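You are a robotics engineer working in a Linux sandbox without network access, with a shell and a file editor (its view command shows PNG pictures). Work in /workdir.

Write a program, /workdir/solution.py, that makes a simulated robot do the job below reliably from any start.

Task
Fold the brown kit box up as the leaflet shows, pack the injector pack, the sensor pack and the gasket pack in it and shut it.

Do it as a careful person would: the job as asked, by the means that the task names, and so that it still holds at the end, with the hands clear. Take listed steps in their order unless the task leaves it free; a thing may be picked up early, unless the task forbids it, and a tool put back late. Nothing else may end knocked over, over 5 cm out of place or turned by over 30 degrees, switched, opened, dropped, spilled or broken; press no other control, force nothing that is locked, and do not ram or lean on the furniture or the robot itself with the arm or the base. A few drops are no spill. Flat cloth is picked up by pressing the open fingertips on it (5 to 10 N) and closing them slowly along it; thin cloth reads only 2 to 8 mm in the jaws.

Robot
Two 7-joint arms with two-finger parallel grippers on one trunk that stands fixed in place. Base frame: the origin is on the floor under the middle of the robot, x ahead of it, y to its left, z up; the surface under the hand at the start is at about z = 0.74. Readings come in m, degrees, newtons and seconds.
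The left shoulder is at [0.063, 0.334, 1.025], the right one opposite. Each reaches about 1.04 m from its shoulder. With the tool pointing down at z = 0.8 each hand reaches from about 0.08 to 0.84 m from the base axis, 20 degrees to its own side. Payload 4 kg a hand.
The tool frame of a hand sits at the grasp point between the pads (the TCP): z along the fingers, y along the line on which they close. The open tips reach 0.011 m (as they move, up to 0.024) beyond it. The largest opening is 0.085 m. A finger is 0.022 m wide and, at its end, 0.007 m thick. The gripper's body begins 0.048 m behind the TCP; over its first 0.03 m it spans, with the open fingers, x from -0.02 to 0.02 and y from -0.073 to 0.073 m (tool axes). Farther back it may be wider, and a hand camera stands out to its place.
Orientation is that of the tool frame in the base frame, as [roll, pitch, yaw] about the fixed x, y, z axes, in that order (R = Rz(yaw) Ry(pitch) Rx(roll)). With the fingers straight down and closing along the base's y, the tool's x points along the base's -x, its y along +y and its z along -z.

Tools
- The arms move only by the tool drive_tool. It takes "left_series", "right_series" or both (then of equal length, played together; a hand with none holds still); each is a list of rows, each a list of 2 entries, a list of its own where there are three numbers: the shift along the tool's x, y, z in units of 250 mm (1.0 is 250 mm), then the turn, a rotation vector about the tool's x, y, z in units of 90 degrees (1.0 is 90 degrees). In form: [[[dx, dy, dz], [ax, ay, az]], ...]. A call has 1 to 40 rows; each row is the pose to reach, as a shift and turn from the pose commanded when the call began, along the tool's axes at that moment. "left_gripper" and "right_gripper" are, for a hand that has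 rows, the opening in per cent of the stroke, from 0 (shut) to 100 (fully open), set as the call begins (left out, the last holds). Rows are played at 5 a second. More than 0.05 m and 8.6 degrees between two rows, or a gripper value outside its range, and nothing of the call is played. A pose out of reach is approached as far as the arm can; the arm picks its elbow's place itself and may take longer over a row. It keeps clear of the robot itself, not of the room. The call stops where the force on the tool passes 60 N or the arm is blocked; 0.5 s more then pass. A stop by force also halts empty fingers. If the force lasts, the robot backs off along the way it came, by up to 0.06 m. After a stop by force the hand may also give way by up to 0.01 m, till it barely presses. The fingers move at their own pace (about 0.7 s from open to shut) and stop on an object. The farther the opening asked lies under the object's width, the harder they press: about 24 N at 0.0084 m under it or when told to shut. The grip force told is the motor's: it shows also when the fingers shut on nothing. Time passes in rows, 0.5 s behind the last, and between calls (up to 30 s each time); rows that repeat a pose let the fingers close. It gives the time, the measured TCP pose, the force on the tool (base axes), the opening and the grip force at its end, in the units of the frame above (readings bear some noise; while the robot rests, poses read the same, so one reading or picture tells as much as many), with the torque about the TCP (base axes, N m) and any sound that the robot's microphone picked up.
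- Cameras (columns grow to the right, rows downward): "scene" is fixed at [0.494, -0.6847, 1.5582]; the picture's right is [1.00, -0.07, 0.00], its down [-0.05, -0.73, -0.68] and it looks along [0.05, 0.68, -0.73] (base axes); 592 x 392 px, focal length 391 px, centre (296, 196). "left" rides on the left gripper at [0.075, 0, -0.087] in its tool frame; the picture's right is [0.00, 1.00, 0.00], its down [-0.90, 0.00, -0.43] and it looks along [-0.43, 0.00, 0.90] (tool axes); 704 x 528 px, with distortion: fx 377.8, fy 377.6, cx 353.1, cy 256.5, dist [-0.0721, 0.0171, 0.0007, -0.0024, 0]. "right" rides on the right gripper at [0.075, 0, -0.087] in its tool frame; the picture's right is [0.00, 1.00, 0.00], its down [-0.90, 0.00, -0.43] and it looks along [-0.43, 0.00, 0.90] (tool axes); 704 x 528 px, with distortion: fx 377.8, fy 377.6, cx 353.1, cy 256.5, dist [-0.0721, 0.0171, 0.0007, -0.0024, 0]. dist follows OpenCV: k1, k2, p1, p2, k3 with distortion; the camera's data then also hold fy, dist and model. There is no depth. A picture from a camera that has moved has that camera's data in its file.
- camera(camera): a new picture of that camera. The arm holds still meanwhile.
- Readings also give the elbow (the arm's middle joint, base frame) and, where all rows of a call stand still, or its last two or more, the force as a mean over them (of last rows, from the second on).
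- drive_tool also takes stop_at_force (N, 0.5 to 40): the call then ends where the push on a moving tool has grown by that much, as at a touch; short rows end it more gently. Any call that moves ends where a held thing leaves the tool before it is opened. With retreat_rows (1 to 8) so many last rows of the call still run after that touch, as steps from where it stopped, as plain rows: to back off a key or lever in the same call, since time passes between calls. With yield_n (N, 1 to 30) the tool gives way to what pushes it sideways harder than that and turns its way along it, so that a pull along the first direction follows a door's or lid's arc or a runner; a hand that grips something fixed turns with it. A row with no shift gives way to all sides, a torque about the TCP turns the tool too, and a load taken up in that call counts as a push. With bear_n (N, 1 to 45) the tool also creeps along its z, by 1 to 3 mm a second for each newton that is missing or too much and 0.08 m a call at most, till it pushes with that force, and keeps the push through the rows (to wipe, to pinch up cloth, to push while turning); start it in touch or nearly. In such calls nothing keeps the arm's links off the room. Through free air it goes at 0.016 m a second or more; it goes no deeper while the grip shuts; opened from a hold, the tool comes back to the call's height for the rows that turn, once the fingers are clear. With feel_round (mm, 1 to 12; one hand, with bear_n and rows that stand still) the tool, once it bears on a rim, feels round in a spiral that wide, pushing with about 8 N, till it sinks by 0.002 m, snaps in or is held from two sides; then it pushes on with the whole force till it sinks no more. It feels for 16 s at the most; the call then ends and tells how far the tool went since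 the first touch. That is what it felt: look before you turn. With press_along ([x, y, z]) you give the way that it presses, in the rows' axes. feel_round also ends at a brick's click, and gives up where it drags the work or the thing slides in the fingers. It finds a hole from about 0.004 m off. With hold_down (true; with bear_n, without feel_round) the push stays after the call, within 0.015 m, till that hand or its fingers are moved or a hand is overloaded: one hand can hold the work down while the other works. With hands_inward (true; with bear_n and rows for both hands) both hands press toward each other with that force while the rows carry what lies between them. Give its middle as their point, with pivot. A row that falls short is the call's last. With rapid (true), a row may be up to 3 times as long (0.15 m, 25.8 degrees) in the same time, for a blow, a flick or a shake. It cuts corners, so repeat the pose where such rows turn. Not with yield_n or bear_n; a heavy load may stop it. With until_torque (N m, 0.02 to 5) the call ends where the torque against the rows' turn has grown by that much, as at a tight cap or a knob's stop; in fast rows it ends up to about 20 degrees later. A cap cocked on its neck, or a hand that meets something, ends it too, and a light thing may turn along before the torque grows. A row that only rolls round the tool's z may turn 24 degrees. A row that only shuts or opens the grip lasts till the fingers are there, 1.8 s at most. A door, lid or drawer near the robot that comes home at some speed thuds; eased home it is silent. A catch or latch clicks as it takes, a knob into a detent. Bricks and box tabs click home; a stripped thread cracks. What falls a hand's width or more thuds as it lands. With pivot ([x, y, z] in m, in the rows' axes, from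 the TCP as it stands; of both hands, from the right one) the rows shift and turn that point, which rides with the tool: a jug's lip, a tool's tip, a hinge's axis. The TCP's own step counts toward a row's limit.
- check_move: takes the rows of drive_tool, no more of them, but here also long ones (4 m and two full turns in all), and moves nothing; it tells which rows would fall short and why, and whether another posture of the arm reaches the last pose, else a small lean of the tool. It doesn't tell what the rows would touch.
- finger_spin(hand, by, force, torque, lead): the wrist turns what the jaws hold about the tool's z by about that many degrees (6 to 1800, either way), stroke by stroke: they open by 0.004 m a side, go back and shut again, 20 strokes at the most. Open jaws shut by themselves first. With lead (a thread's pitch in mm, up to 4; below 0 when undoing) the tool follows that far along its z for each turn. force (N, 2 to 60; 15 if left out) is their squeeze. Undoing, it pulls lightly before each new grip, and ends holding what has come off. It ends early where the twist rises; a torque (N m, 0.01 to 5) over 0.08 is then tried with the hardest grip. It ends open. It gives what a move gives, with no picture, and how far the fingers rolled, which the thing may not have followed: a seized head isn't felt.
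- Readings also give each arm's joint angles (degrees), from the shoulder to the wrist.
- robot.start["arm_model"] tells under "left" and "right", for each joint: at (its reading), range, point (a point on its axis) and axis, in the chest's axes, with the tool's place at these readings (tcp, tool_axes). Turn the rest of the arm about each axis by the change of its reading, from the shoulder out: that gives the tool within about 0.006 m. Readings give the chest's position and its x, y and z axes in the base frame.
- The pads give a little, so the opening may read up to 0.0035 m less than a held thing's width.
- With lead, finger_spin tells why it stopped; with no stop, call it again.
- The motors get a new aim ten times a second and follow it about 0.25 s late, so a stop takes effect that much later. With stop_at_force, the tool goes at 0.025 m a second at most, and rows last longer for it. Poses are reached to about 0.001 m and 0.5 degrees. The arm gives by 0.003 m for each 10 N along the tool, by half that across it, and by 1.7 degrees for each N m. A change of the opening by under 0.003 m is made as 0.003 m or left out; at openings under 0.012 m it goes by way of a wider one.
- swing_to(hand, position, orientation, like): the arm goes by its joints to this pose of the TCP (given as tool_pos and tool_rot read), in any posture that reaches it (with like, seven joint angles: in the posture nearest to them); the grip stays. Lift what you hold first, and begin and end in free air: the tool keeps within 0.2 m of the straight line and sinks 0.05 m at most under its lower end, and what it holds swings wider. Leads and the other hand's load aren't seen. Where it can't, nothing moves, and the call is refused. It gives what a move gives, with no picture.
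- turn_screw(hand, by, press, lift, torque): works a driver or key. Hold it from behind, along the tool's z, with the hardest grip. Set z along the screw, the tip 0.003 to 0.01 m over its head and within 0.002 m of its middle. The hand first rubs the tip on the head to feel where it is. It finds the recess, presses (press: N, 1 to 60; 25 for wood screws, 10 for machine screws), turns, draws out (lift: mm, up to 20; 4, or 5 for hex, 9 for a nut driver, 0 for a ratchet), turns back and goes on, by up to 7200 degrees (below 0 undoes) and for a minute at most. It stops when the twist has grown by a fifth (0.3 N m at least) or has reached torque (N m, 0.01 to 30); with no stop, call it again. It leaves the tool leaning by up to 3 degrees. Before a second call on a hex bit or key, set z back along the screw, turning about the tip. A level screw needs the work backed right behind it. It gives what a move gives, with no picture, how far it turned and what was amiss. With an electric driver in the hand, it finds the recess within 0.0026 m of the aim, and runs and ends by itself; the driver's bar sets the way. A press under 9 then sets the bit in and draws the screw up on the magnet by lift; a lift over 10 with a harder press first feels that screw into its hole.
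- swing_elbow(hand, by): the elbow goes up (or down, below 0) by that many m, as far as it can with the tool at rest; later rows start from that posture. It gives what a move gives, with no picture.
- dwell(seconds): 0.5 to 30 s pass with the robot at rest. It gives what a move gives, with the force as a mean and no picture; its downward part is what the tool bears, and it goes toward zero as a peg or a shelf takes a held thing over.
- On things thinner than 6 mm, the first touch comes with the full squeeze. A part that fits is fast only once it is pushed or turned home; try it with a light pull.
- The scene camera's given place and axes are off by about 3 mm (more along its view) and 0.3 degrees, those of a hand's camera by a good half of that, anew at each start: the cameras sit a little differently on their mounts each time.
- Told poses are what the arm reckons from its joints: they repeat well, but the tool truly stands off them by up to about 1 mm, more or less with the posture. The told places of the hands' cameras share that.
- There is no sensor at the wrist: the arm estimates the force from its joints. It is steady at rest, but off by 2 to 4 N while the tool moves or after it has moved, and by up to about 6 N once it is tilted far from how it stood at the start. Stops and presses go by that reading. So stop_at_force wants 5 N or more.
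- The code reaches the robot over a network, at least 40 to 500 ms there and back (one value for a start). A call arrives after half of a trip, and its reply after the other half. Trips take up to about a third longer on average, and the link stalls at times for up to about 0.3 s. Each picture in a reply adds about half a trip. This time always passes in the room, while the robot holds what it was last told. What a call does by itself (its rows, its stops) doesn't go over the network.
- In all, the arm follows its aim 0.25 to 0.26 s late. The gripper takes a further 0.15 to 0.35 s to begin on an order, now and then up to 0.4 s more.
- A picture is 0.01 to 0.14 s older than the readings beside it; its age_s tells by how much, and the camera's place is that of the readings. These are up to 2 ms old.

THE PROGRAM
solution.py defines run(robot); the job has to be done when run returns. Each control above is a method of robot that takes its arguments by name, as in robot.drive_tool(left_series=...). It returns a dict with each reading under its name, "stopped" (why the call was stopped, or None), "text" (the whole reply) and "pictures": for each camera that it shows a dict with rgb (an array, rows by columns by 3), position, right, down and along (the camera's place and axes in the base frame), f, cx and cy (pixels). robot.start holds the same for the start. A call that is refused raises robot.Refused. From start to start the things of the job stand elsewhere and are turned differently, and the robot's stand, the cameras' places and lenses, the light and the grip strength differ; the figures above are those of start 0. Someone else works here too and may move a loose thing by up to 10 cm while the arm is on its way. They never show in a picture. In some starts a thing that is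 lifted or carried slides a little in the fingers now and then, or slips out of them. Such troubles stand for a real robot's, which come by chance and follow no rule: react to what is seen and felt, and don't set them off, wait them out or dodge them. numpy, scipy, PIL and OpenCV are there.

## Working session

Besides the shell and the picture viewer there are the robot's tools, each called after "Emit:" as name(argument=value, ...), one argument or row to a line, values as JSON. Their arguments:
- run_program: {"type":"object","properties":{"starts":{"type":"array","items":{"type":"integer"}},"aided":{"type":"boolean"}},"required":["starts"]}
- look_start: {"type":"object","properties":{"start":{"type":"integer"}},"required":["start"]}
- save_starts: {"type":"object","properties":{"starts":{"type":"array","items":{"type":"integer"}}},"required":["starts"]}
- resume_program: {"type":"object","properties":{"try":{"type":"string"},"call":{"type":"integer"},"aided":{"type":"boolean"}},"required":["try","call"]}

Start 0 reads:
time: 0.0
left_tool_pos: [0.5077, 0.3316, 1.0496]
left_tool_rot: [180.0, 0.1, 180.0]
left_wrist_force: [0.0, 0.0, 0.0]
left_moment: [0.0, 0.0, 0.0]
left_finger_gap: 0.0853
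left_finger_force: 0.1
left_joint angles: [39.8, 27.8, 64.3, 83.7, -25.0, 84.0, -155.5]
left_elbow: [0.22, 0.2081, 1.394]
right_tool_pos: [0.4566, -0.0557, 1.0016]
right_tool_rot: [180.0, 0.0, 180.0]
right_wrist_force: [0.0, 0.0, 0.0]
right_moment: [0.0, 0.0, 0.0]
right_finger_gap: 0.0853
right_finger_force: 0.1
right_joint angles: [21.7, 27.2, -20.3, 81.1, 9.5, 73.4, 137.3]
right_elbow: [0.2391, -0.265, 1.4004]
chest position: [-0.0, -0.0001, 1.0246]
chest axes: [[1.0, -0.0002, 0.0], [0.0002, 1.0, 0.0], [0.0, 0.0, 1.0]]
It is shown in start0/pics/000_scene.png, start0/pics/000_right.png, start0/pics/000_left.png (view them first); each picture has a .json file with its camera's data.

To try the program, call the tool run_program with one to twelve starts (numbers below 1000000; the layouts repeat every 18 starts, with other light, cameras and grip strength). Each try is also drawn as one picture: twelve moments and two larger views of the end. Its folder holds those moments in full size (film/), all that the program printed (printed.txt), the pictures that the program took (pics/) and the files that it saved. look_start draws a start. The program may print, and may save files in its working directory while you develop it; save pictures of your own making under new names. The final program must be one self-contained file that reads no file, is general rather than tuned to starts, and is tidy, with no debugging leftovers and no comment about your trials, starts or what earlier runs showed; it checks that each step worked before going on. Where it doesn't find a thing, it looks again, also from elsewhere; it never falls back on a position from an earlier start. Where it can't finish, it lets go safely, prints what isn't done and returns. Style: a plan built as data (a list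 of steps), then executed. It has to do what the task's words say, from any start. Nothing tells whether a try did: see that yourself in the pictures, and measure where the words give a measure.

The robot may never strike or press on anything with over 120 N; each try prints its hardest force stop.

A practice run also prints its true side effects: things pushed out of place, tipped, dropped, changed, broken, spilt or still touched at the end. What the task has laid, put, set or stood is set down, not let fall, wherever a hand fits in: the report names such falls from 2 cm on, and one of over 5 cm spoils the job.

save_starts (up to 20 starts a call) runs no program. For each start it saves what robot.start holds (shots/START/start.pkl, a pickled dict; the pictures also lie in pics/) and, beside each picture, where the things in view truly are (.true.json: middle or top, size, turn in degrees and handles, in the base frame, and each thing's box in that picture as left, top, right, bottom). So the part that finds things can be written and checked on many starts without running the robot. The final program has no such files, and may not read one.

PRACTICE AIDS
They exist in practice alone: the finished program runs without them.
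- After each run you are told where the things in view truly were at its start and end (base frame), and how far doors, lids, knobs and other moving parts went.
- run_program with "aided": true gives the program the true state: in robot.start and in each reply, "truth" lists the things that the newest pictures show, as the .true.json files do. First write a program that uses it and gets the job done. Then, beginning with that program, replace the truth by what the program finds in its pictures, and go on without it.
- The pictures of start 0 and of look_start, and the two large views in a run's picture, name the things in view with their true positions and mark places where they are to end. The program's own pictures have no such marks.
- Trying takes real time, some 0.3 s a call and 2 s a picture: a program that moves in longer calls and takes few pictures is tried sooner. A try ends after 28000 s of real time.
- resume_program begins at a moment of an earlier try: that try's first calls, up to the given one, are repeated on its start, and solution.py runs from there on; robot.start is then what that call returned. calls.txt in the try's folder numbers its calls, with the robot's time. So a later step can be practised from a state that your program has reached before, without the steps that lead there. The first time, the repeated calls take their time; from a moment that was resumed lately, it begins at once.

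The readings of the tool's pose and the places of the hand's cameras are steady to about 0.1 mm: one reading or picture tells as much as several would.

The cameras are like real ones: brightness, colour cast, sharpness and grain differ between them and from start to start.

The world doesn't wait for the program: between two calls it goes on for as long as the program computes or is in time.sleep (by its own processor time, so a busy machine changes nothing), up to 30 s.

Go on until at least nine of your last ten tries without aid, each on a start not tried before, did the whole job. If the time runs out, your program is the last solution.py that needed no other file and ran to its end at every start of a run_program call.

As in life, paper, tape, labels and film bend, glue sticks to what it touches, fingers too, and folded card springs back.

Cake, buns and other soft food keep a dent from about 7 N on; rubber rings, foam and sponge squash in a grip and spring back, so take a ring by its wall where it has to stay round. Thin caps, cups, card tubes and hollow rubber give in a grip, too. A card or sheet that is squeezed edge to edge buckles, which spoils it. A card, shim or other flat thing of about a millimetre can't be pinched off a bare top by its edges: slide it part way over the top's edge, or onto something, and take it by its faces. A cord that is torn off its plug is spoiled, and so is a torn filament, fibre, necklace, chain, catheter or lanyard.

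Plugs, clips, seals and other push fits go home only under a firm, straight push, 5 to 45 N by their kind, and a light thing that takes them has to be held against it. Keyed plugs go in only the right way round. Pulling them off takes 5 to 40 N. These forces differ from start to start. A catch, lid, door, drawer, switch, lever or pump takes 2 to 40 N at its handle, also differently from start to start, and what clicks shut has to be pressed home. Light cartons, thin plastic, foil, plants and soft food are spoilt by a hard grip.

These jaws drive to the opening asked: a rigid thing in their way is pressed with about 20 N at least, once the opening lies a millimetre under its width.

```bash
cd /workdir; ls -laR . | head -50; cat start0/pics/*.json; nproc; free -g; python3 -V
```

```text
.:
total 16
drwxr-xr-x  4 agent agent 4096 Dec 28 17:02 .
drwxr-xr-x 22 root  root  4096 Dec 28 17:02 ..
drwxr-xr-x  2 agent agent 4096 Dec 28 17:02 pics
drwxr-xr-x  3 agent agent 4096 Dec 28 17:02 start0

./pics:
total 8
drwxr-xr-x 2 agent agent 4096 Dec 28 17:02 .
drwxr-xr-x 4 agent agent 4096 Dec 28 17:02 ..

./start0:
total 12
drwxr-xr-x 3 agent agent 4096 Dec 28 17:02 .
drwxr-xr-x 4 agent agent 4096 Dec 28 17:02 ..
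drwxr-xr-x 2 agent agent 4096 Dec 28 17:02 pics

./start0/pics:
total 1256
drwxr-xr-x 2 agent agent   4096 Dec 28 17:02 .
drwxr-xr-x 3 agent agent   4096 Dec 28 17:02 ..
-rw-r--r-- 1 agent agent    270 Jan  1  1970 000_left.json
-rw-r--r-- 1 agent agent 446501 Jan  1  1970 000_left.png
-rw-r--r-- 1 agent agent    275 Jan  1  1970 000_right.json
-rw-r--r-- 1 agent agent 434669 Jan  1  1970 000_right.png
-rw-r--r-- 1 agent agent    198 Jan  1  1970 000_scene.json
-rw-r--r-- 1 agent agent 374765 Jan  1  1970 000_scene.png
{"position": [0.4326, 0.3318, 1.1372], "right": [0.001, 1.0, -0.0], "down": [0.902, -0.0008, 0.4318], "along": [0.4318, -0.0005, -0.902], "f": 377.8, "cx": 353.1, "cy": 256.5, "fy": 377.6, "dist": [-0.0721, 0.0171, 0.0007, -0.0024, 0], "model": "radial", "age_s": 0.032}{"position": [0.3813, -0.0552, 1.0883], "right": [0.0006, 1.0, -0.0003], "down": [0.9024, -0.0003, 0.431], "along": [0.431, -0.0006, -0.9024], "f": 377.8, "cx": 353.1, "cy": 256.5, "fy": 377.6, "dist": [-0.0721, 0.0171, 0.0007, -0.0024, 0], "model": "radial", "age_s": 0.036}{"position": [0.494, -0.6847, 1.5582], "right": [0.9976, -0.0687, 0.0], "down": [-0.0503, -0.7299, -0.6817], "along": [0.0468, 0.6801, -0.7316], "f": 391.2, "cx": 296.0, "cy": 196.0, "age_s": 0.104}2
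               total        used        free      shared  buff/cache   available
Mem:               3           0           3           0           0           3
Swap:              0           0           0
Python 3.13.15
```

View /workdir/start0/pics/000_scene.png

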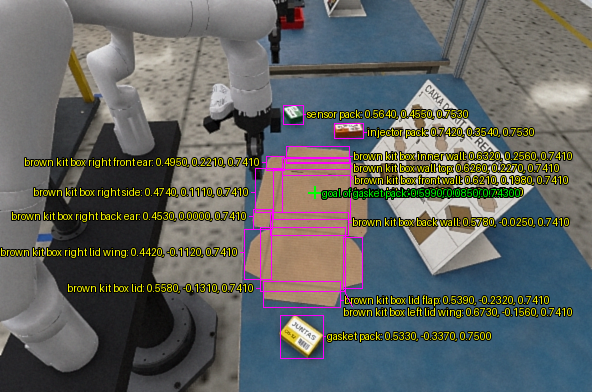

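View /workdir/start0/pics/000_right.png

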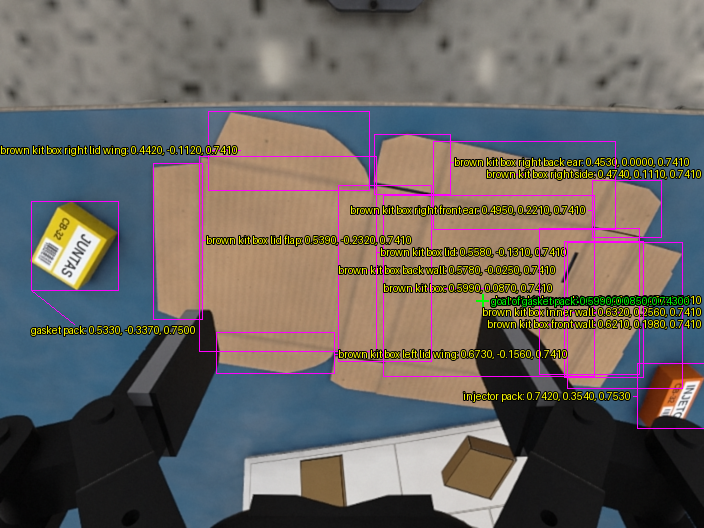

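View /workdir/start0/pics/000_left.png

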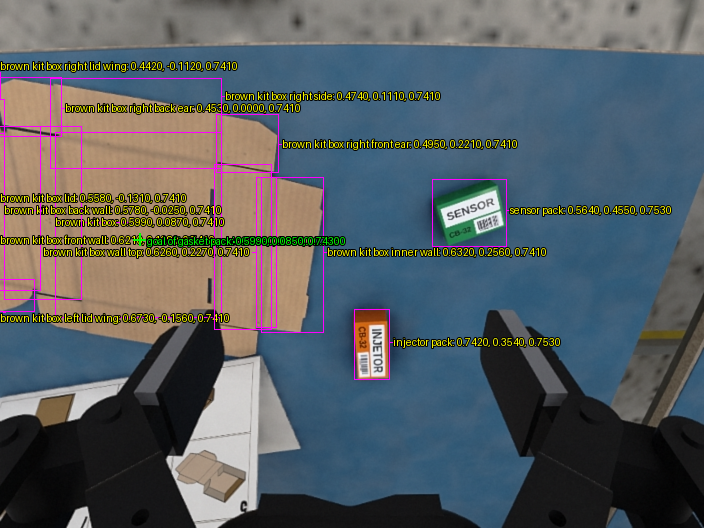

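Emit:
save_starts(
  starts=[0,1,2,3,4,5,6,7,8,9,10,11,12,13,14,15,16,17],
)

```text
shots/0: start.pkl, pics/000_scene.true.json, pics/000_right.true.json, pics/000_left.true.json
shots/1: start.pkl, pics/000_scene.true.json, pics/000_right.true.json, pics/000_left.true.json
shots/2: start.pkl, pics/000_scene.true.json, pics/000_right.true.json, pics/000_left.true.json
shots/3: start.pkl, pics/000_scene.true.json, pics/000_right.true.json, pics/000_left.true.json
shots/4: start.pkl, pics/000_scene.true.json, pics/000_right.true.json, pics/000_left.true.json
shots/5: start.pkl, pics/000_scene.true.json, pics/000_right.true.json, pics/000_left.true.json
shots/6: start.pkl, pics/000_scene.true.json, pics/000_right.true.json, pics/000_left.true.json
shots/7: start.pkl, pics/000_scene.true.json, pics/000_right.true.json, pics/000_left.true.json
shots/8: start.pkl, pics/000_scene.true.json, pics/000_right.true.json, pics/000_left.true.json
shots/9: start.pkl, pics/000_scene.true.json, pics/000_right.true.json, pics/000_left.true.json
shots/10: start.pkl, pics/000_scene.true.json, pics/000_right.true.json, pics/000_left.true.json
shots/11: start.pkl, pics/000_scene.true.json, pics/000_right.true.json, pics/000_left.true.json
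shots/12: start.pkl, pics/000_scene.true.json, pics/000_right.true.json, pics/000_left.true.json
shots/13: start.pkl, pics/000_scene.true.json, pics/000_right.true.json, pics/000_left.true.json
shots/14: start.pkl, pics/000_scene.true.json, pics/000_right.true.json, pics/000_left.true.json
shots/15: start.pkl, pics/000_scene.true.json, pics/000_right.true.json, pics/000_left.true.json
shots/16: start.pkl, pics/000_scene.true.json, pics/000_right.true.json, pics/000_left.true.json
shots/17: start.pkl, pics/000_scene.true.json, pics/000_right.true.json, pics/000_left.true.json
```

```bash
cd /workdir; ls shots/0 shots/0/pics; cat shots/0/pics/000_scene.true.json; echo; python3 -c "
import pickle
d=pickle.load(open('shots/0/start.pkl','rb'))
for k,v in d.items():
    if k=='pictures':
        for c,p in v.items(): print(c,{a:(b.shape if a=='rgb' else b) for a,b in p.items()})
    else: print(k,repr(v))
"; pip list 2>/dev/null
```

```text
shots/0:
pics
start.pkl

shots/0/pics:
000_left.json
000_left.png
000_left.true.json
000_right.json
000_right.png
000_right.true.json
000_scene.json
000_scene.png
000_scene.true.json
{"time_s": 0.0, "things": [{"name": "brown kit box", "centre": [0.599, 0.087, 0.741], "size": [0.203, 0.173, 0.003], "yaw": 169.0, "tilt": 0, "foot_top_z": [0.74, 0.743], "box": [273, 169, 350, 219]}, {"name": "injector pack", "centre": [0.742, 0.354, 0.753], "size": [0.09, 0.04, 0.027], "yaw": 3.0, "tilt": 0, "foot_top_z": [0.74, 0.767], "box": [334, 123, 363, 138]}, {"name": "brown kit box inside", "top": [0.599, 0.085, 0.743], "size": [0.176, 0.136], "yaw": 169.0}, {"name": "sensor pack", "centre": [0.564, 0.455, 0.753], "size": [0.065, 0.048, 0.026], "yaw": 111.0, "tilt": 0, "foot_top_z": [0.74, 0.766], "box": [283, 105, 303, 124]}, {"name": "gasket pack",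 "centre": [0.533, -0.337, 0.75], "size": [0.075, 0.052, 0.02], "yaw": -41.0, "tilt": 0, "foot_top_z": [0.74, 0.76], "box": [280, 315, 323, 358]}, {"name": "brown kit box right back ear", "centre": [0.453, 0.0, 0.741], "handles": [[0.453, -0.023, 0.741]], "moves": "turns", "axis": [-0.98, 0.19, 0.0], "pivot": [0.457, 0.029, 0.741], "now": 0.0, "shut_open": [90.0, 0.0], "box": [253, 209, 272, 229]}, {"name": "brown kit box right lid wing", "centre": [0.442, -0.112, 0.741], "handles": [[0.423, -0.121, 0.741]], "moves": "turns", "axis": [0.19, 0.98, 0.0], "pivot": [0.463, -0.113, 0.741], "now": 0.0, "shut_open": [90.0, 0.0], "box": [244, 229, 271, 279]}, {"name": "brown kit box back wall", "centre": [0.578, -0.025, 0.741], "moves": "turns", "axis": [-0.98, 0.19, 0.0], "pivot": [0.583, 0.001, 0.741], "now": -0.0, "shut_open": [90.0, 0.0], "box": [270, 212, 348, 235]}, {"name": "brown kit box lid", "centre": [0.558, -0.131, 0.741], "moves": "turns", "axis": [-0.98, 0.19, 0.0], "pivot": [0.573, -0.051, 0.741], "now": 0.0, "shut_open": [90.0, 0.0], "box": [260, 227, 345, 291]}, {"name": "brown kit box right side", "centre": [0.474, 0.111, 0.741], "moves": "turns", "axis": [0.19, 0.98, 0.0], "pivot": [0.5, 0.106, 0.741], "now": 0.0, "shut_open": [90.0, 0.0], "box": [255, 168, 282, 212]}, {"name": "brown kit box lid flap", "centre": [0.539, -0.232, 0.741], "handles": [[0.536, -0.247, 0.741]], "moves": "turns", "axis": [-0.98, 0.19, 0.0], "pivot": [0.543, -0.211, 0.741], "now": 0.0, "shut_open": [90.0, 0.0], "box": [263, 281, 340, 307]}, {"name": "brown kit box right front ear", "centre": [0.495, 0.221, 0.741], "handles": [[0.503, 0.243, 0.741]], "moves": "turns", "axis": [0.98, -0.19, 0.0], "pivot": [0.489, 0.192, 0.741], "now": -0.0, "shut_open": [90.0, 0.0], "box": [266, 156, 284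, 170]}, {"name": "brown kit box inner wall", "centre": [0.632, 0.256, 0.741], "handles": [[0.635, 0.274, 0.741]], "moves": "turns", "axis": [0.98, -0.19, 0.0], "pivot": [0.627, 0.23, 0.741], "now": -0.0, "shut_open": [90.0, 0.0], "box": [286, 146, 349, 162]}, {"name": "brown kit box wall top", "centre": [0.626, 0.227, 0.741], "moves": "turns", "axis": [0.98, -0.19, 0.0], "pivot": [0.626, 0.224, 0.741], "now": -0.0, "shut_open": [90.0, 0.0], "box": [286, 157, 349, 163]}, {"name": "brown kit box left lid wing", "centre": [0.673, -0.156, 0.741], "handles": [[0.687, -0.172, 0.741]], "moves": "turns", "axis": [-0.19, -0.98, 0.0], "pivot": [0.653, -0.149, 0.741], "now": 0.0, "shut_open": [90.0, 0.0], "box": [343, 237, 362, 288]}, {"name": "brown kit box front wall", "centre": [0.621, 0.198, 0.741], "moves": "turns", "axis": [0.98, -0.19, 0.0], "pivot": [0.616, 0.172, 0.741], "now": -0.0, "shut_open": [90.0, 0.0], "box": [282, 158, 350, 175]}]}
stopped None
text 'time: 0.0\nleft_tool_pos: [0.5077, 0.3316, 1.0496]\nleft_tool_rot: [180.0, 0.1, 180.0]\nleft_wrist_force: [0.0, 0.0, 0.0]\nleft_moment: [0.0, 0.0, 0.0]\nleft_finger_gap: 0.0853\nleft_finger_force: 0.1\nleft_joint angles: [39.8, 27.8, 64.3, 83.7, -25.0, 84.0, -155.5]\nleft_elbow: [0.22, 0.2081, 1.394]\nright_tool_pos: [0.4566, -0.0557, 1.0016]\nright_tool_rot: [180.0, 0.0, 180.0]\nright_wrist_force: [0.0, 0.0, 0.0]\nright_moment: [0.0, 0.0, 0.0]\nright_finger_gap: 0.0853\nright_finger_force: 0.1\nright_joint angles: [21.7, 27.2, -20.3, 81.1, 9.5, 73.4, 137.3]\nright_elbow: [0.2391, -0.265, 1.4004]\nchest position: [-0.0, -0.0001, 1.0246]\nchest axes: [[1.0, -0.0002, 0.0], [0.0002, 1.0, 0.0], [0.0, 0.0, 1.0]]'
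time 0.0
left_tool_pos [0.5077, 0.3316, 1.0496]
left_tool_rot [180.0, 0.1, 180.0]
left_wrist_force [0.0, 0.0, 0.0]
left_moment [0.0, 0.0, 0.0]
left_finger_gap 0.0853
left_finger_force 0.1
left_joint angles [39.8, 27.8, 64.3, 83.7, -25.0, 84.0, -155.5]
left_elbow [0.22, 0.2081, 1.394]
right_tool_pos [0.4566, -0.0557, 1.0016]
right_tool_rot [180.0, 0.0, 180.0]
right_wrist_force [0.0, 0.0, 0.0]
right_moment [0.0, 0.0, 0.0]
right_finger_gap 0.0853
right_finger_force 0.1
right_joint angles [21.7, 27.2, -20.3, 81.1, 9.5, 73.4, 137.3]
right_elbow [0.2391, -0.265, 1.4004]
chest position [-0.0, -0.0001, 1.0246]
chest axes [[1.0, -0.0002, 0.0], [0.0002, 1.0, 0.0], [0.0, 0.0, 1.0]]
scene {'position': array([ 0.494 , -0.6847,  1.5582]), 'right': array([ 0.9976, -0.0687,  0.    ]), 'down': array([-0.0503, -0.7299, -0.6817]), 'along': array([ 0.0468,  0.6801, -0.7316]), 'f': 391.2, 'cx': 296.0, 'cy': 196.0, 'age_s': 0.104, 'rgb': (392, 592, 3)}
right {'position': array([ 0.3813, -0.0552,  1.0883]), 'right': array([ 6.e-04,  1.e+00, -3.e-04]), 'down': array([ 9.024e-01, -3.000e-04,  4.310e-01]), 'along': array([ 4.310e-01, -6.000e-04, -9.024e-01]), 'f': 377.8, 'cx': 353.1, 'cy': 256.5, 'fy': 377.6, 'dist': array([-0.0721,  0.0171,  0.0007, -0.0024,  0.    ]), 'model': 'radial', 'age_s': 0.036, 'rgb': (528, 704, 3)}
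left {'position': array([0.4326, 0.3318, 1.1372]), 'right': array([ 0.001,  1.   , -0.   ]), 'down': array([ 9.020e-01, -8.000e-04,  4.318e-01]), 'along': array([ 4.318e-01, -5.000e-04, -9.020e-01]), 'f': 377.8, 'cx': 353.1, 'cy': 256.5, 'fy': 377.6, 'dist': array([-0.0721,  0.0171,  0.0007, -0.0024,  0.    ]), 'model': 'radial', 'age_s': 0.032, 'rgb': (528, 704, 3)}
arm_model {'left': {'at': [39.8, 27.78, 64.31, 83.69, -25.0, 83.99, -155.53], 'range': [[-175.0, 175.0], [-126.0, 126.0], [-175.0, 175.0], [2.0, 145.0], [-175.0, 175.0], [-117.0, 117.0], [-175.0, 175.0]], 'point': [[0.06, 0.33, -0.1284], [0.0634, 0.3341, 0.0], [0.1429, 0.2763, 0.1861], [0.2203, 0.2081, 0.3696], [0.4112, 0.2885, 0.3453], [0.5072, 0.3319, 0.3343], [0.5075, 0.3318, 0.1669]], 'axis': [[0.0, 0.0, -1.0], [0.6401, 0.7683, 0.0], [0.3581, -0.2983, 0.8848], [-0.3351, 0.8434, 0.42], [0.9056, 0.4113, -0.1036], [-0.4136, 0.9105, -0.0004], [0.0011, 0.0001, -1.0]], 'slides': [False, False, False, False, False, False, False], 'tcp': [0.5076, 0.3318, 0.0248], 'tool_axes': [[-1.0, 0.0007, -0.0011], [0.0007, 1.0, 0.0001], [0.0011, 0.0001, -1.0]]}, 'right': {'at': [21.7, 27.22, -20.3, 81.08, 9.54, 73.37, 137.32], 'range': [[-175.0, 175.0], [-126.0, 126.0], [-175.0, 175.0], [2.0, 145.0], [-175.0, 175.0], [-117.0, 117.0], [-175.0, 175.0]], 'point': [[0.06, -0.33, -0.1284], [0.062, -0.335, 0.0], [0.1537, -0.3053, 0.1871], [0.2391, -0.2649, 0.3752], [0.382, -0.1248, 0.3166], [0.4565, -0.0558, 0.2863], [0.4564, -0.0557, 0.1189]], 'axis': [[0.0, 0.0, 1.0], [-0.3698, 0.9291, 0.0], [-0.425, -0.1691, -0.8893], [-0.6335, 0.7573, 0.1587], [-0.7047, -0.6494, 0.2858], [-0.6777, 0.7354, -0.0001], [-0.0004, -0.0002, 1.0]], 'slides': [False, False, False, False, False, False, False], 'tcp': [0.4565, -0.0556, -0.0232], 'tool_axes':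 [[-1.0, 0.0004, -0.0004], [0.0004, 1.0, 0.0002], [0.0004, 0.0002, -1.0]]}}
```

```bash
cd /workdir; python3 -c "
import json,pickle,numpy as np,cv2
for s in range(18):
    T={}
    for c in ['scene','left','right']:
        for t in json.load(open(f'shots/{s}/pics/000_{c}.true.json'))['things']: T[t['name']]=t
    d=pickle.load(open(f'shots/{s}/start.pkl','rb'))
    print(s,d['left_tool_pos'],d['right_tool_pos'],d['chest position'], d['scene']['position'])
    for k,t in T.items():
        if 'size' in t: print('   ',k,t.get('centre',t.get('top')),t['size'],t['yaw'])
ims=[pickle.load(open(f'shots/{s}/start.pkl','rb'))['scene']['rgb'] for s in range(18)]
print([i.shape for i in ims])
for j in range(2):
    m=np.vstack([np.hstack(ims[j*9+r*3:j*9+r*3+3]) for r in range(3)])
    cv2.imwrite(f'/tmp/m{j}.png',m[:,:,::-1])
"
```

```text
Traceback (most recent call last):
  File "<string>", line 8, in <module>
    print(s,d['left_tool_pos'],d['right_tool_pos'],d['chest position'], d['scene']['position'])
                                                                        ~^^^^^^^^^
KeyError: 'scene'
```

View /tmp/m0.png

```text
The path /tmp/m0.png does not exist. Please provide a valid path.
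```

View /tmp/m1.png

```text
The path /tmp/m1.png does not exist. Please provide a valid path.
```

```bash
cd /workdir; python3 -c "
import json,pickle,numpy as np,cv2
for s in range(18):
    T={}
    for c in ['scene','left','right']:
        for t in json.load(open(f'shots/{s}/pics/000_{c}.true.json'))['things']: T[t['name']]=t
    d=pickle.load(open(f'shots/{s}/start.pkl','rb'))
    print(s,d['left_tool_pos'],d['right_tool_pos'],d['chest position'], d['pictures']['scene']['position'])
    for k,t in T.items():
        if 'size' in t and 'inside' not in k: print('   ',k,t.get('centre',t.get('top')),t['size'],t['yaw'])
ims=[pickle.load(open(f'shots/{s}/start.pkl','rb'))['pictures']['scene']['rgb'] for s in range(18)]
print([i.shape for i in ims])
for j in range(2):
    m=np.vstack([np.hstack(ims[j*9+r*3:j*9+r*3+3]) for r in range(3)])
    cv2.imwrite(f'/tmp/m{j}.png',m[:,:,::-1])
"
```

```text
0 [0.5077, 0.3316, 1.0496] [0.4566, -0.0557, 1.0016] [-0.0, -0.0001, 1.0246] [ 0.494  -0.6847  1.5582]
    brown kit box [0.599, 0.087, 0.741] [0.203, 0.173, 0.003] 169.0
    injector pack [0.742, 0.354, 0.753] [0.09, 0.04, 0.027] 3.0
    sensor pack [0.564, 0.455, 0.753] [0.065, 0.048, 0.026] 111.0
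    gasket pack [0.533, -0.337, 0.75] [0.075, 0.052, 0.02] -41.0
1 [0.5365, 0.4494, 1.0232] [0.3755, 0.0116, 1.0569] [0.0, 0.0002, 1.0249] [-0.0311  1.7173  2.2431]
    brown kit box [0.553, 0.173, 0.741] [0.203, 0.173, 0.003] 179.0
    injector pack [0.643, 0.427, 0.753] [0.09, 0.04, 0.027] 21.0
    sensor pack [0.45, 0.482, 0.753] [0.065, 0.048, 0.026] 43.0
    gasket pack [0.441, -0.297, 0.75] [0.075, 0.052, 0.02] -51.0
2 [0.4776, 0.2593, 1.0152] [0.5011, -0.2106, 1.0244] [0.0, -0.0001, 1.0248] [0.4163 0.7415 1.4879]
    brown kit box [0.482, -0.012, 0.741] [0.203, 0.173, 0.003] 172.0
    injector pack [0.635, 0.38, 0.753] [0.09, 0.04, 0.027] -179.0
    sensor pack [0.482, 0.262, 0.753] [0.065, 0.048, 0.026] -149.0
    gasket pack [0.682, -0.446, 0.75] [0.075, 0.052, 0.02] -115.0
3 [0.4585, 0.2918, 1.0722] [0.5189, -0.1607, 1.0072] [-0.0, 0.0, 1.0247] [ 0.4177 -0.8729  1.4799]
    brown kit box [0.572, 0.078, 0.741] [0.203, 0.173, 0.003] 178.0
    injector pack [0.804, 0.256, 0.753] [0.09, 0.04, 0.027] 174.0
    sensor pack [0.506, 0.35, 0.753] [0.065, 0.048, 0.026] 143.0
    gasket pack [0.504, -0.47, 0.75] [0.075, 0.052, 0.02] 150.0
4 [0.4914, 0.2319, 1.0592] [0.446, -0.1122, 1.0739] [0.0002, -0.0001, 1.025] [ 0.2048 -0.7384  1.4565]
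    brown kit box [0.49, 0.054, 0.741] [0.203, 0.173, 0.003] -171.0
    injector pack [0.664, 0.347, 0.753] [0.09, 0.04, 0.027] -114.0
    sensor pack [0.432, 0.339, 0.753] [0.065, 0.048, 0.026] -147.0
    gasket pack [0.506, -0.424, 0.75] [0.075, 0.052, 0.02] -170.0
5 [0.5206, 0.5638, 0.9949] [0.3763, 0.0127, 1.0146] [-0.0001, 0.0001, 1.0248] [ 0.3986 -0.5105  1.506 ]
    brown kit box [0.507, 0.19, 0.741] [0.203, 0.173, 0.003] 157.0
    injector pack [0.786, 0.464, 0.753] [0.09, 0.04, 0.027] 29.0
    sensor pack [0.483, 0.517, 0.753] [0.065, 0.048, 0.026] 86.0
    gasket pack [0.55, -0.204, 0.75] [0.075, 0.052, 0.02] -3.0
6 [0.5363, 0.3418, 0.9776] [0.3726, -0.0512, 1.0492] [-0.0002, 0.0001, 1.0248] [-0.3056  1.1784  2.042 ]
    brown kit box [0.467, 0.052, 0.741] [0.203, 0.173, 0.003] 167.0
    injector pack [0.553, 0.497, 0.753] [0.09, 0.04, 0.027] -61.0
    sensor pack [0.495, 0.363, 0.753] [0.065, 0.048, 0.026] -49.0
    gasket pack [0.685, -0.358, 0.75] [0.075, 0.052, 0.02] -87.0
7 [0.4116, 0.3547, 1.0808] [0.4466, -0.1079, 1.0656] [0.0001, 0.0002, 1.0247] [ 0.2896 -1.4578  1.8605]
    brown kit box [0.652, 0.139, 0.741] [0.203, 0.173, 0.003] 155.0
    injector pack [0.673, 0.398, 0.753] [0.09, 0.04, 0.027] 2.0
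    sensor pack [0.688, 0.514, 0.753] [0.065, 0.048, 0.026] 125.0
    gasket pack [0.678, -0.451, 0.75] [0.075, 0.052, 0.02] -79.0
8 [0.4948, 0.2244, 1.0072] [0.4381, -0.1385, 1.0469] [-0.0001, -0.0001, 1.0247] [ 0.1769 -1.4366  1.7569]
    brown kit box [0.655, 0.026, 0.741] [0.203, 0.173, 0.003] 168.0
    injector pack [0.696, 0.293, 0.753] [0.09, 0.04, 0.027] 118.0
    sensor pack [0.503, 0.254, 0.753] [0.065, 0.048, 0.026] 41.0
    gasket pack [0.591, -0.417, 0.75] [0.075, 0.052, 0.02] -17.0
9 [0.5194, 0.3509, 1.0094] [0.3737, -0.0412, 1.0474] [0.0, -0.0, 1.0248] [-0.3554  1.4019  2.3439]
    brown kit box [0.568, 0.148, 0.741] [0.203, 0.173, 0.003] 172.0
    injector pack [0.761, 0.376, 0.753] [0.09, 0.04, 0.027] 131.0
    sensor pack [0.475, 0.437, 0.753] [0.065, 0.048, 0.026] 146.0
    gasket pack [0.579, -0.333, 0.75] [0.075, 0.052, 0.02] -49.0
10 [0.5346, 0.3274, 0.9818] [0.4366, -0.1446, 1.0532] [-0.0002, -0.0, 1.0249] [ 0.5127 -0.8057  1.4247]
    brown kit box [0.569, 0.06, 0.741] [0.203, 0.173, 0.003] -177.0
    injector pack [0.703, 0.377, 0.753] [0.09, 0.04, 0.027] 29.0
    sensor pack [0.554, 0.41, 0.753] [0.065, 0.048, 0.026] -2.0
    gasket pack [0.678, -0.412, 0.75] [0.075, 0.052, 0.02] -141.0
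11 [0.4421, 0.4347, 1.0666] [0.376, -0.0121, 1.0103] [-0.0, 0.0001, 1.0247] [ 0.3184 -0.6581  1.3533]
    brown kit box [0.519, 0.151, 0.741] [0.203, 0.173, 0.003] -173.0
    injector pack [0.556, 0.439, 0.753] [0.09, 0.04, 0.027] 79.0
    sensor pack [0.426, 0.406, 0.753] [0.065, 0.048, 0.026] 67.0
    gasket pack [0.546, -0.255, 0.75] [0.075, 0.052, 0.02] 21.0
12 [0.5056, 0.4217, 1.02] [0.5262, -0.1356, 0.9956] [0.0, -0.0002, 1.0248] [ 0.4176 -0.6552  1.9371]
    brown kit box [0.624, 0.131, 0.741] [0.203, 0.173, 0.003] 176.0
    injector pack [0.844, 0.421, 0.753] [0.09, 0.04, 0.027] -167.0
    sensor pack [0.659, 0.431, 0.753] [0.065, 0.048, 0.026] -175.0
    gasket pack [0.825, -0.277, 0.75] [0.075, 0.052, 0.02] -11.0
13 [0.4554, 0.2958, 1.0649] [0.4497, -0.0949, 1.0739] [-0.0, 0.0001, 1.0248] [ 0.1214 -0.6518  1.5233]
    brown kit box [0.514, 0.023, 0.741] [0.203, 0.173, 0.003] -180.0
    injector pack [0.642, 0.372, 0.753] [0.09, 0.04, 0.027] -21.0
    sensor pack [0.492, 0.326, 0.753] [0.065, 0.048, 0.026] 121.0
    gasket pack [0.668, -0.435, 0.75] [0.075, 0.052, 0.02] -153.0
14 [0.5519, 0.3264, 0.9929] [0.5215, -0.1506, 1.0251] [-0.0001, 0.0, 1.0248] [0.1919 1.8035 2.1938]
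    brown kit box [0.514, 0.023, 0.741] [0.203, 0.173, 0.003] 163.0
    injector pack [0.661, 0.278, 0.753] [0.09, 0.04, 0.027] 102.0
    sensor pack [0.422, 0.33, 0.753] [0.065, 0.048, 0.026] -122.0
    gasket pack [0.623, -0.529, 0.75] [0.075, 0.052, 0.02] -31.0
15 [0.4746, 0.265, 1.0615] [0.4977, -0.2185, 1.0415] [0.0, 0.0, 1.0248] [ 0.3872 -0.6454  1.5679]
    brown kit box [0.594, -0.007, 0.741] [0.203, 0.173, 0.003] 170.0
    injector pack [0.678, 0.3, 0.753] [0.09, 0.04, 0.027] 11.0
    sensor pack [0.579, 0.276, 0.753] [0.065, 0.048, 0.026] 84.0
    gasket pack [0.762, -0.393, 0.75] [0.075, 0.052, 0.02] 130.0
16 [0.4224, 0.3425, 1.0816] [0.4509, -0.0909, 1.0757] [0.0002, 0.0001, 1.0247] [ 0.271  -0.6628  1.5073]
    brown kit box [0.621, 0.118, 0.741] [0.203, 0.173, 0.003] 161.0
    injector pack [0.747, 0.383, 0.753] [0.09, 0.04, 0.027] -87.0
    sensor pack [0.535, 0.399, 0.753] [0.065, 0.048, 0.026] -93.0
    gasket pack [0.649, -0.419, 0.75] [0.075, 0.052, 0.02] 96.0
17 [0.5442, 0.3101, 0.9993] [0.5354, -0.0914, 0.9881] [-0.0, -0.0001, 1.0247] [0.0428 2.3678 2.3355]
    brown kit box [0.584, 0.078, 0.741] [0.203, 0.173, 0.003] 174.0
    injector pack [0.758, 0.408, 0.753] [0.09, 0.04, 0.027] 119.0
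    sensor pack [0.477, 0.366, 0.753] [0.065, 0.048, 0.026] 114.0
    gasket pack [0.516, -0.369, 0.75] [0.075, 0.052, 0.02] 131.0
[(392, 592, 3), (392, 592, 3), (392, 592, 3), (392, 592, 3), (392, 592, 3), (392, 592, 3), (392, 592, 3), (392, 592, 3), (392, 592, 3), (392, 592, 3), (392, 592, 3), (392, 592, 3), (392, 592, 3), (392, 592, 3), (392, 592, 3), (392, 592, 3), (392, 592, 3), (392, 592, 3)]
```

View /tmp/m0.png

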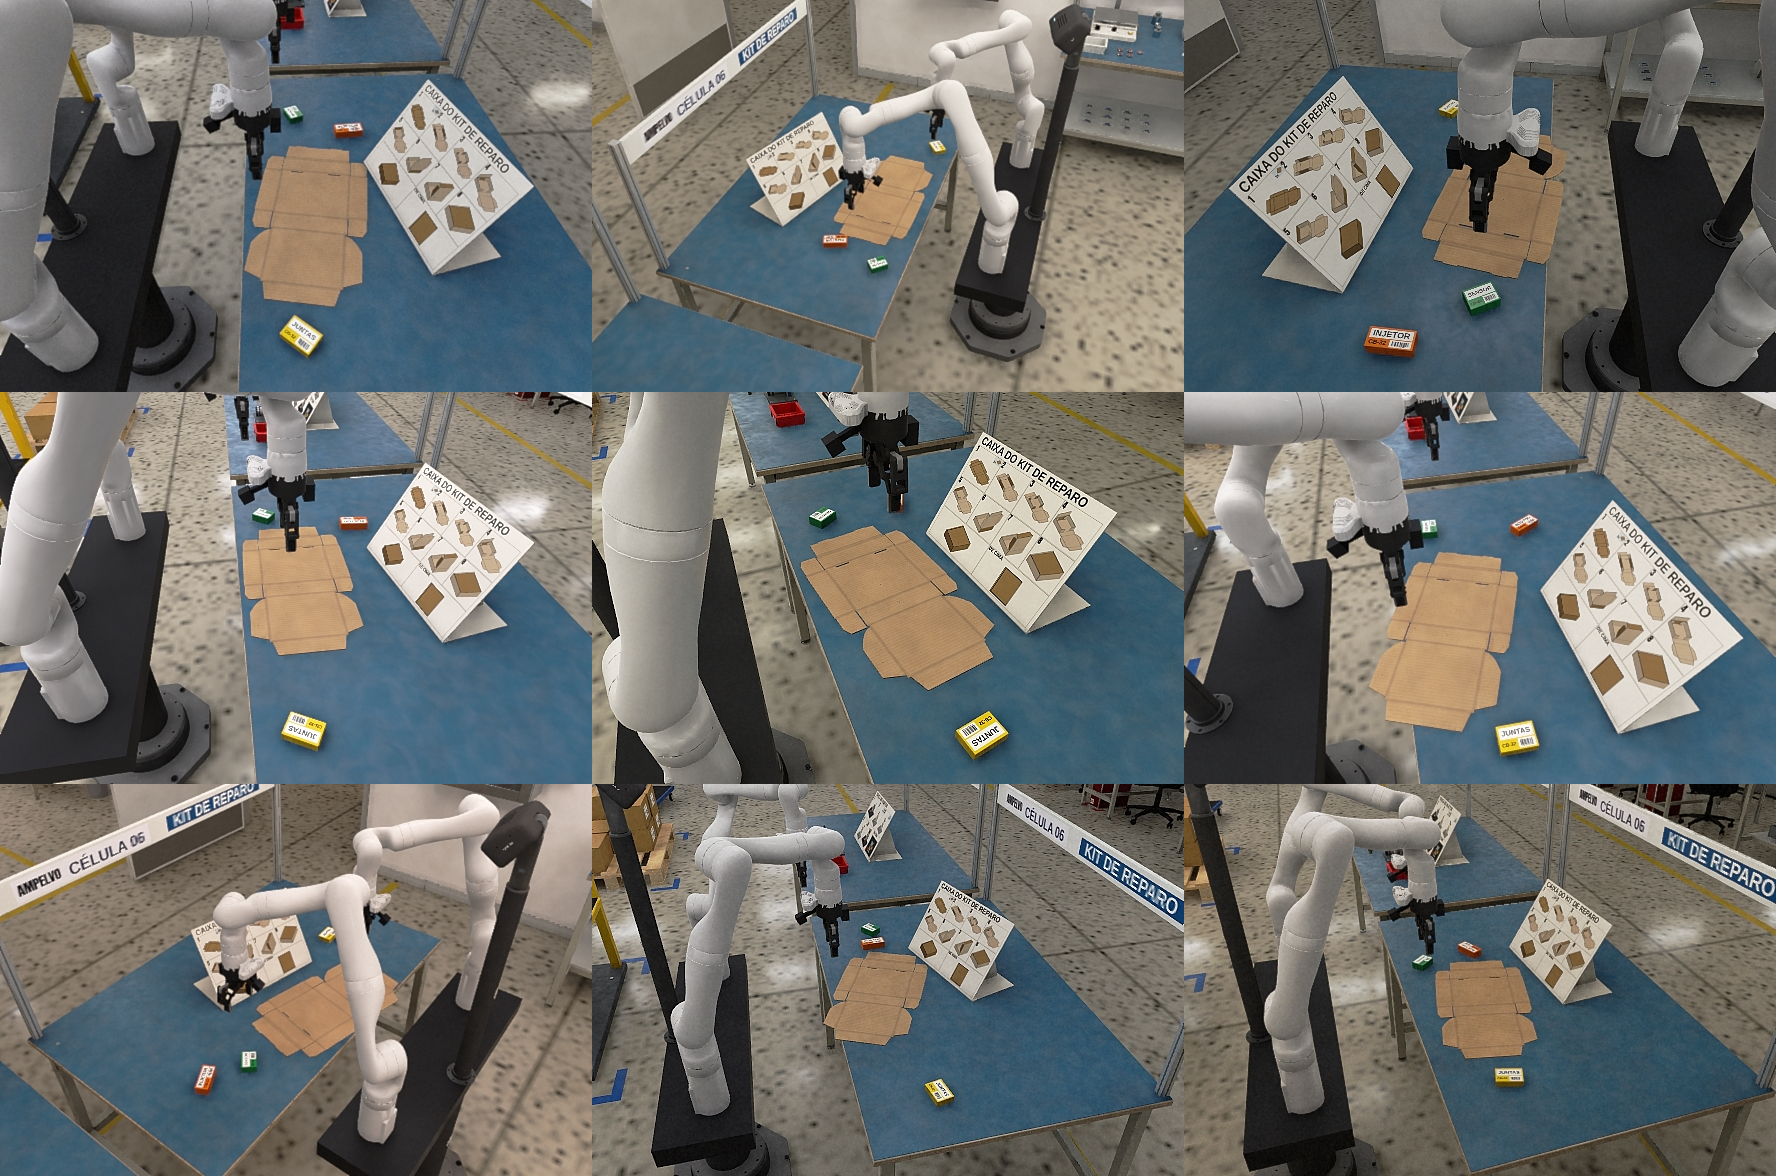

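View /tmp/m1.png

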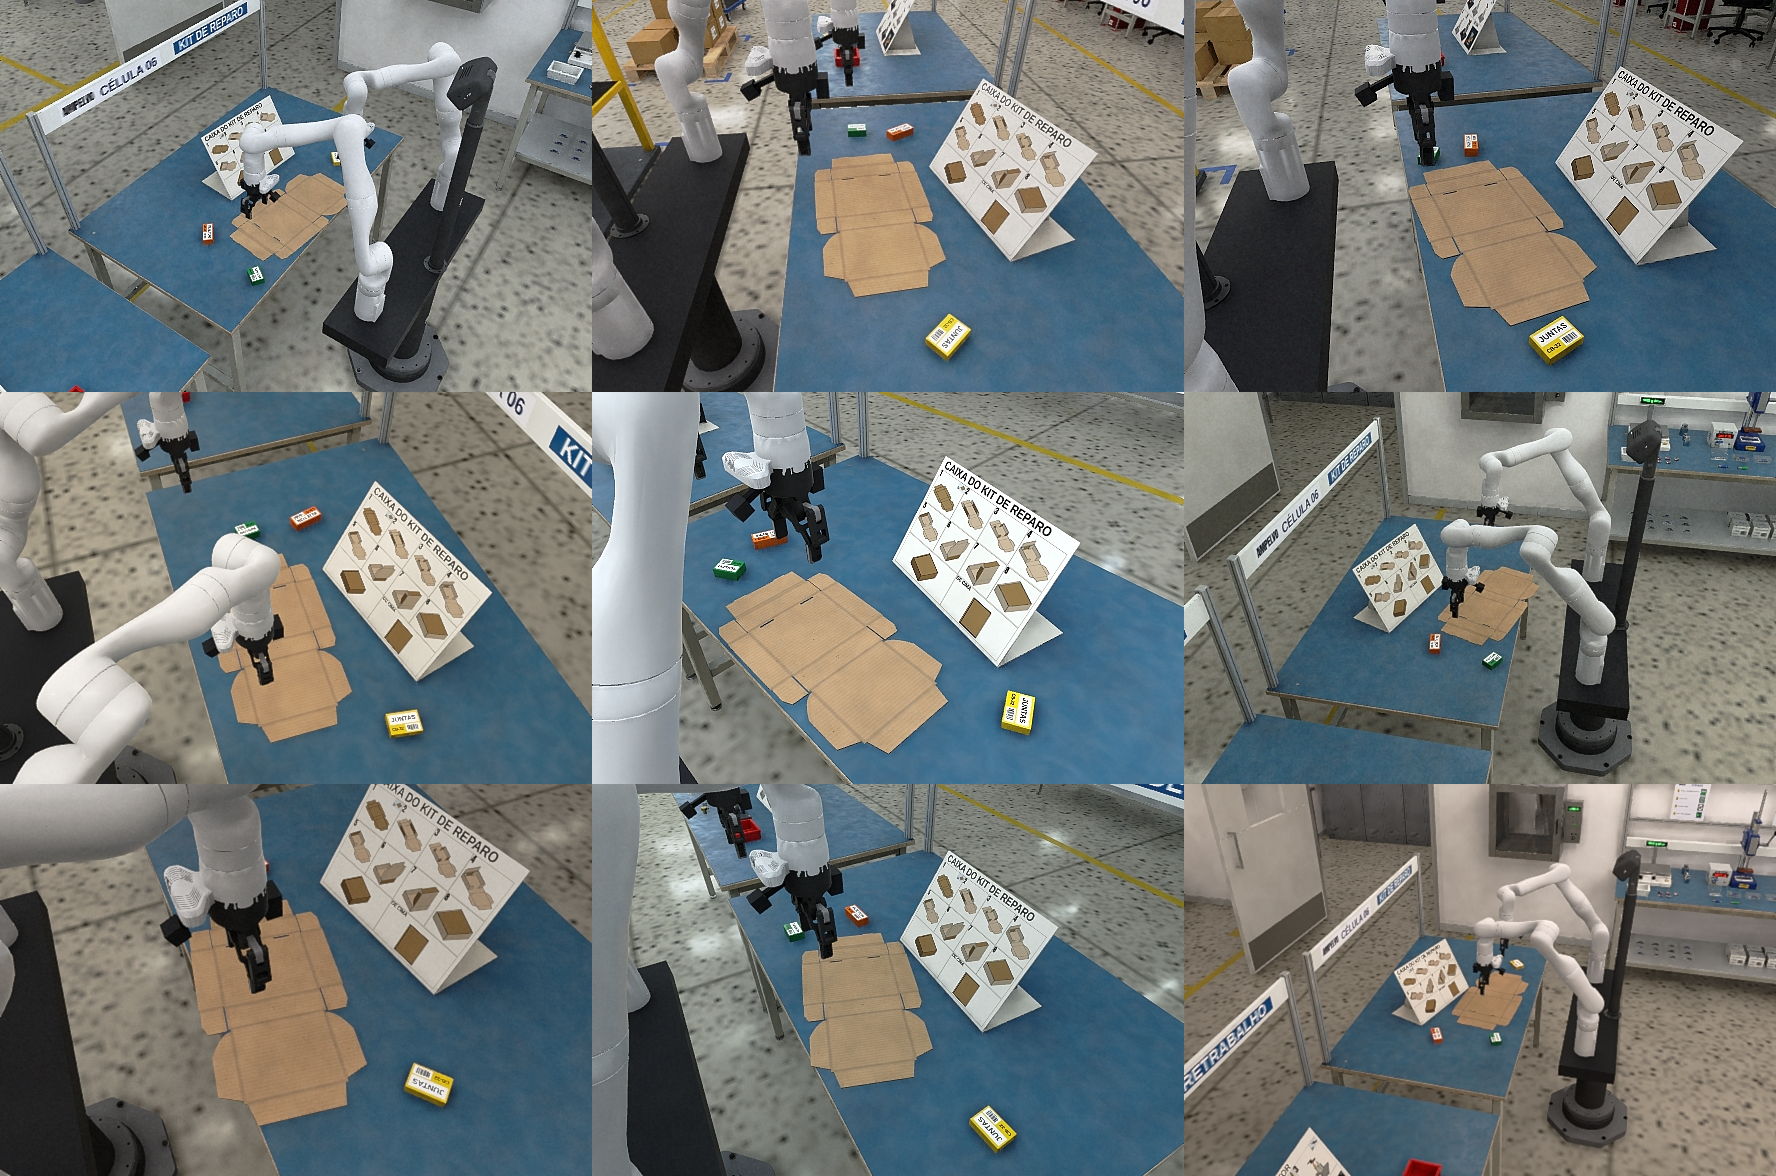

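```bash
mkdir -p /workdir/dev; cd /workdir; cat > dev/lib0.py <<'EOF'
import numpy as np, cv2, json, pickle
from scipy.spatial.transform import Rotation as Rot, Slerp
def RPY(r): return Rot.from_euler('xyz', r, degrees=True).as_matrix()
def rpy(R): return Rot.from_matrix(R).as_euler('xyz', degrees=True)
def rv(ax, deg): ax=np.asarray(ax,float); return Rot.from_rotvec(ax/np.linalg.norm(ax)*np.radians(deg)).as_matrix()
DOWN = RPY([180,0,180])
class Bot:
    def __init__(s, robot):
        s.r=robot; s.last=robot.start
        s.cmd={h:(np.array(robot.start[h+'_tool_pos']),RPY(robot.start[h+'_tool_rot'])) for h in ('left','right')}
    def sync(s,h):
        s.cmd[h]=(np.array(s.last[h+'_tool_pos']),RPY(s.last[h+'_tool_rot']))
    def go(s,h,p=None,R=None,grip=None,step=0.04,dstep=8,**kw):
        p0,R0=s.cmd[h]
        p=p0 if p is None else np.asarray(p,float); R=R0 if R is None else R
        v=Rot.from_matrix(R0.T@R).as_rotvec()
        n=int(max(1,np.ceil(np.linalg.norm(p-p0)/step),np.ceil(np.degrees(np.linalg.norm(v))/dstep)))
        rows=[[list(R0.T@(p-p0)*(i/n)/0.25),list(v*(i/n)/(np.pi/2))] for i in range(1,n+1)]
        a={h+'_series':rows}
        if grip is not None: a[h+'_gripper']=grip
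        s.last=s.r.drive_tool(**a,**kw)
        s.cmd[h]=(p,R)
        if s.last['stopped']: print('STOP',s.last['stopped']); s.sync(h)
        return s.last
EOF
cat dev/lib0.py - > solution.py <<'EOF'
def run(robot):
    b=Bot(robot)
    print([k for k in robot.start])
    for t in robot.start.get('truth',[]): print(t)
    print(dir(robot))
    r=b.go('right',[0.55,-0.25,1.05])
    print(r['text']); print(r.keys(), r['pictures'].keys())
    r=b.go('left',[0.62,0.05,0.93],rv([0,1,0],-30)@rv([0,0,1],-11)@DOWN)
    print(r['text'])
    r=robot.camera(camera='left'); print(r['text'])
    r=b.go('left',[0.72,0.10,0.97],rv([0,1,0],-25)@rv([0,0,1],-11)@DOWN)
    r=robot.camera(camera='left'); print(r['text'])
    r=b.go('left',[0.70,-0.05,0.95],rv([0,1,0],-25)@rv([0,0,1],-11)@DOWN)
    r=robot.camera(camera='left'); print(r['text'])
    r=robot.camera(camera='scene'); print(r['text'])
    r=b.go('left',[0.62,0.20,0.88],rv([0,0,1],-11)@DOWN)
    r=robot.camera(camera='left'); print(r['text'])
    r=b.go('left',[0.50,0.22,0.86],rv([0,0,1],-11)@DOWN)
    r=robot.camera(camera='left'); print(r['text'])
    for t in r.get('truth',[]): print(t)
EOF
```

```text
(no output)
```

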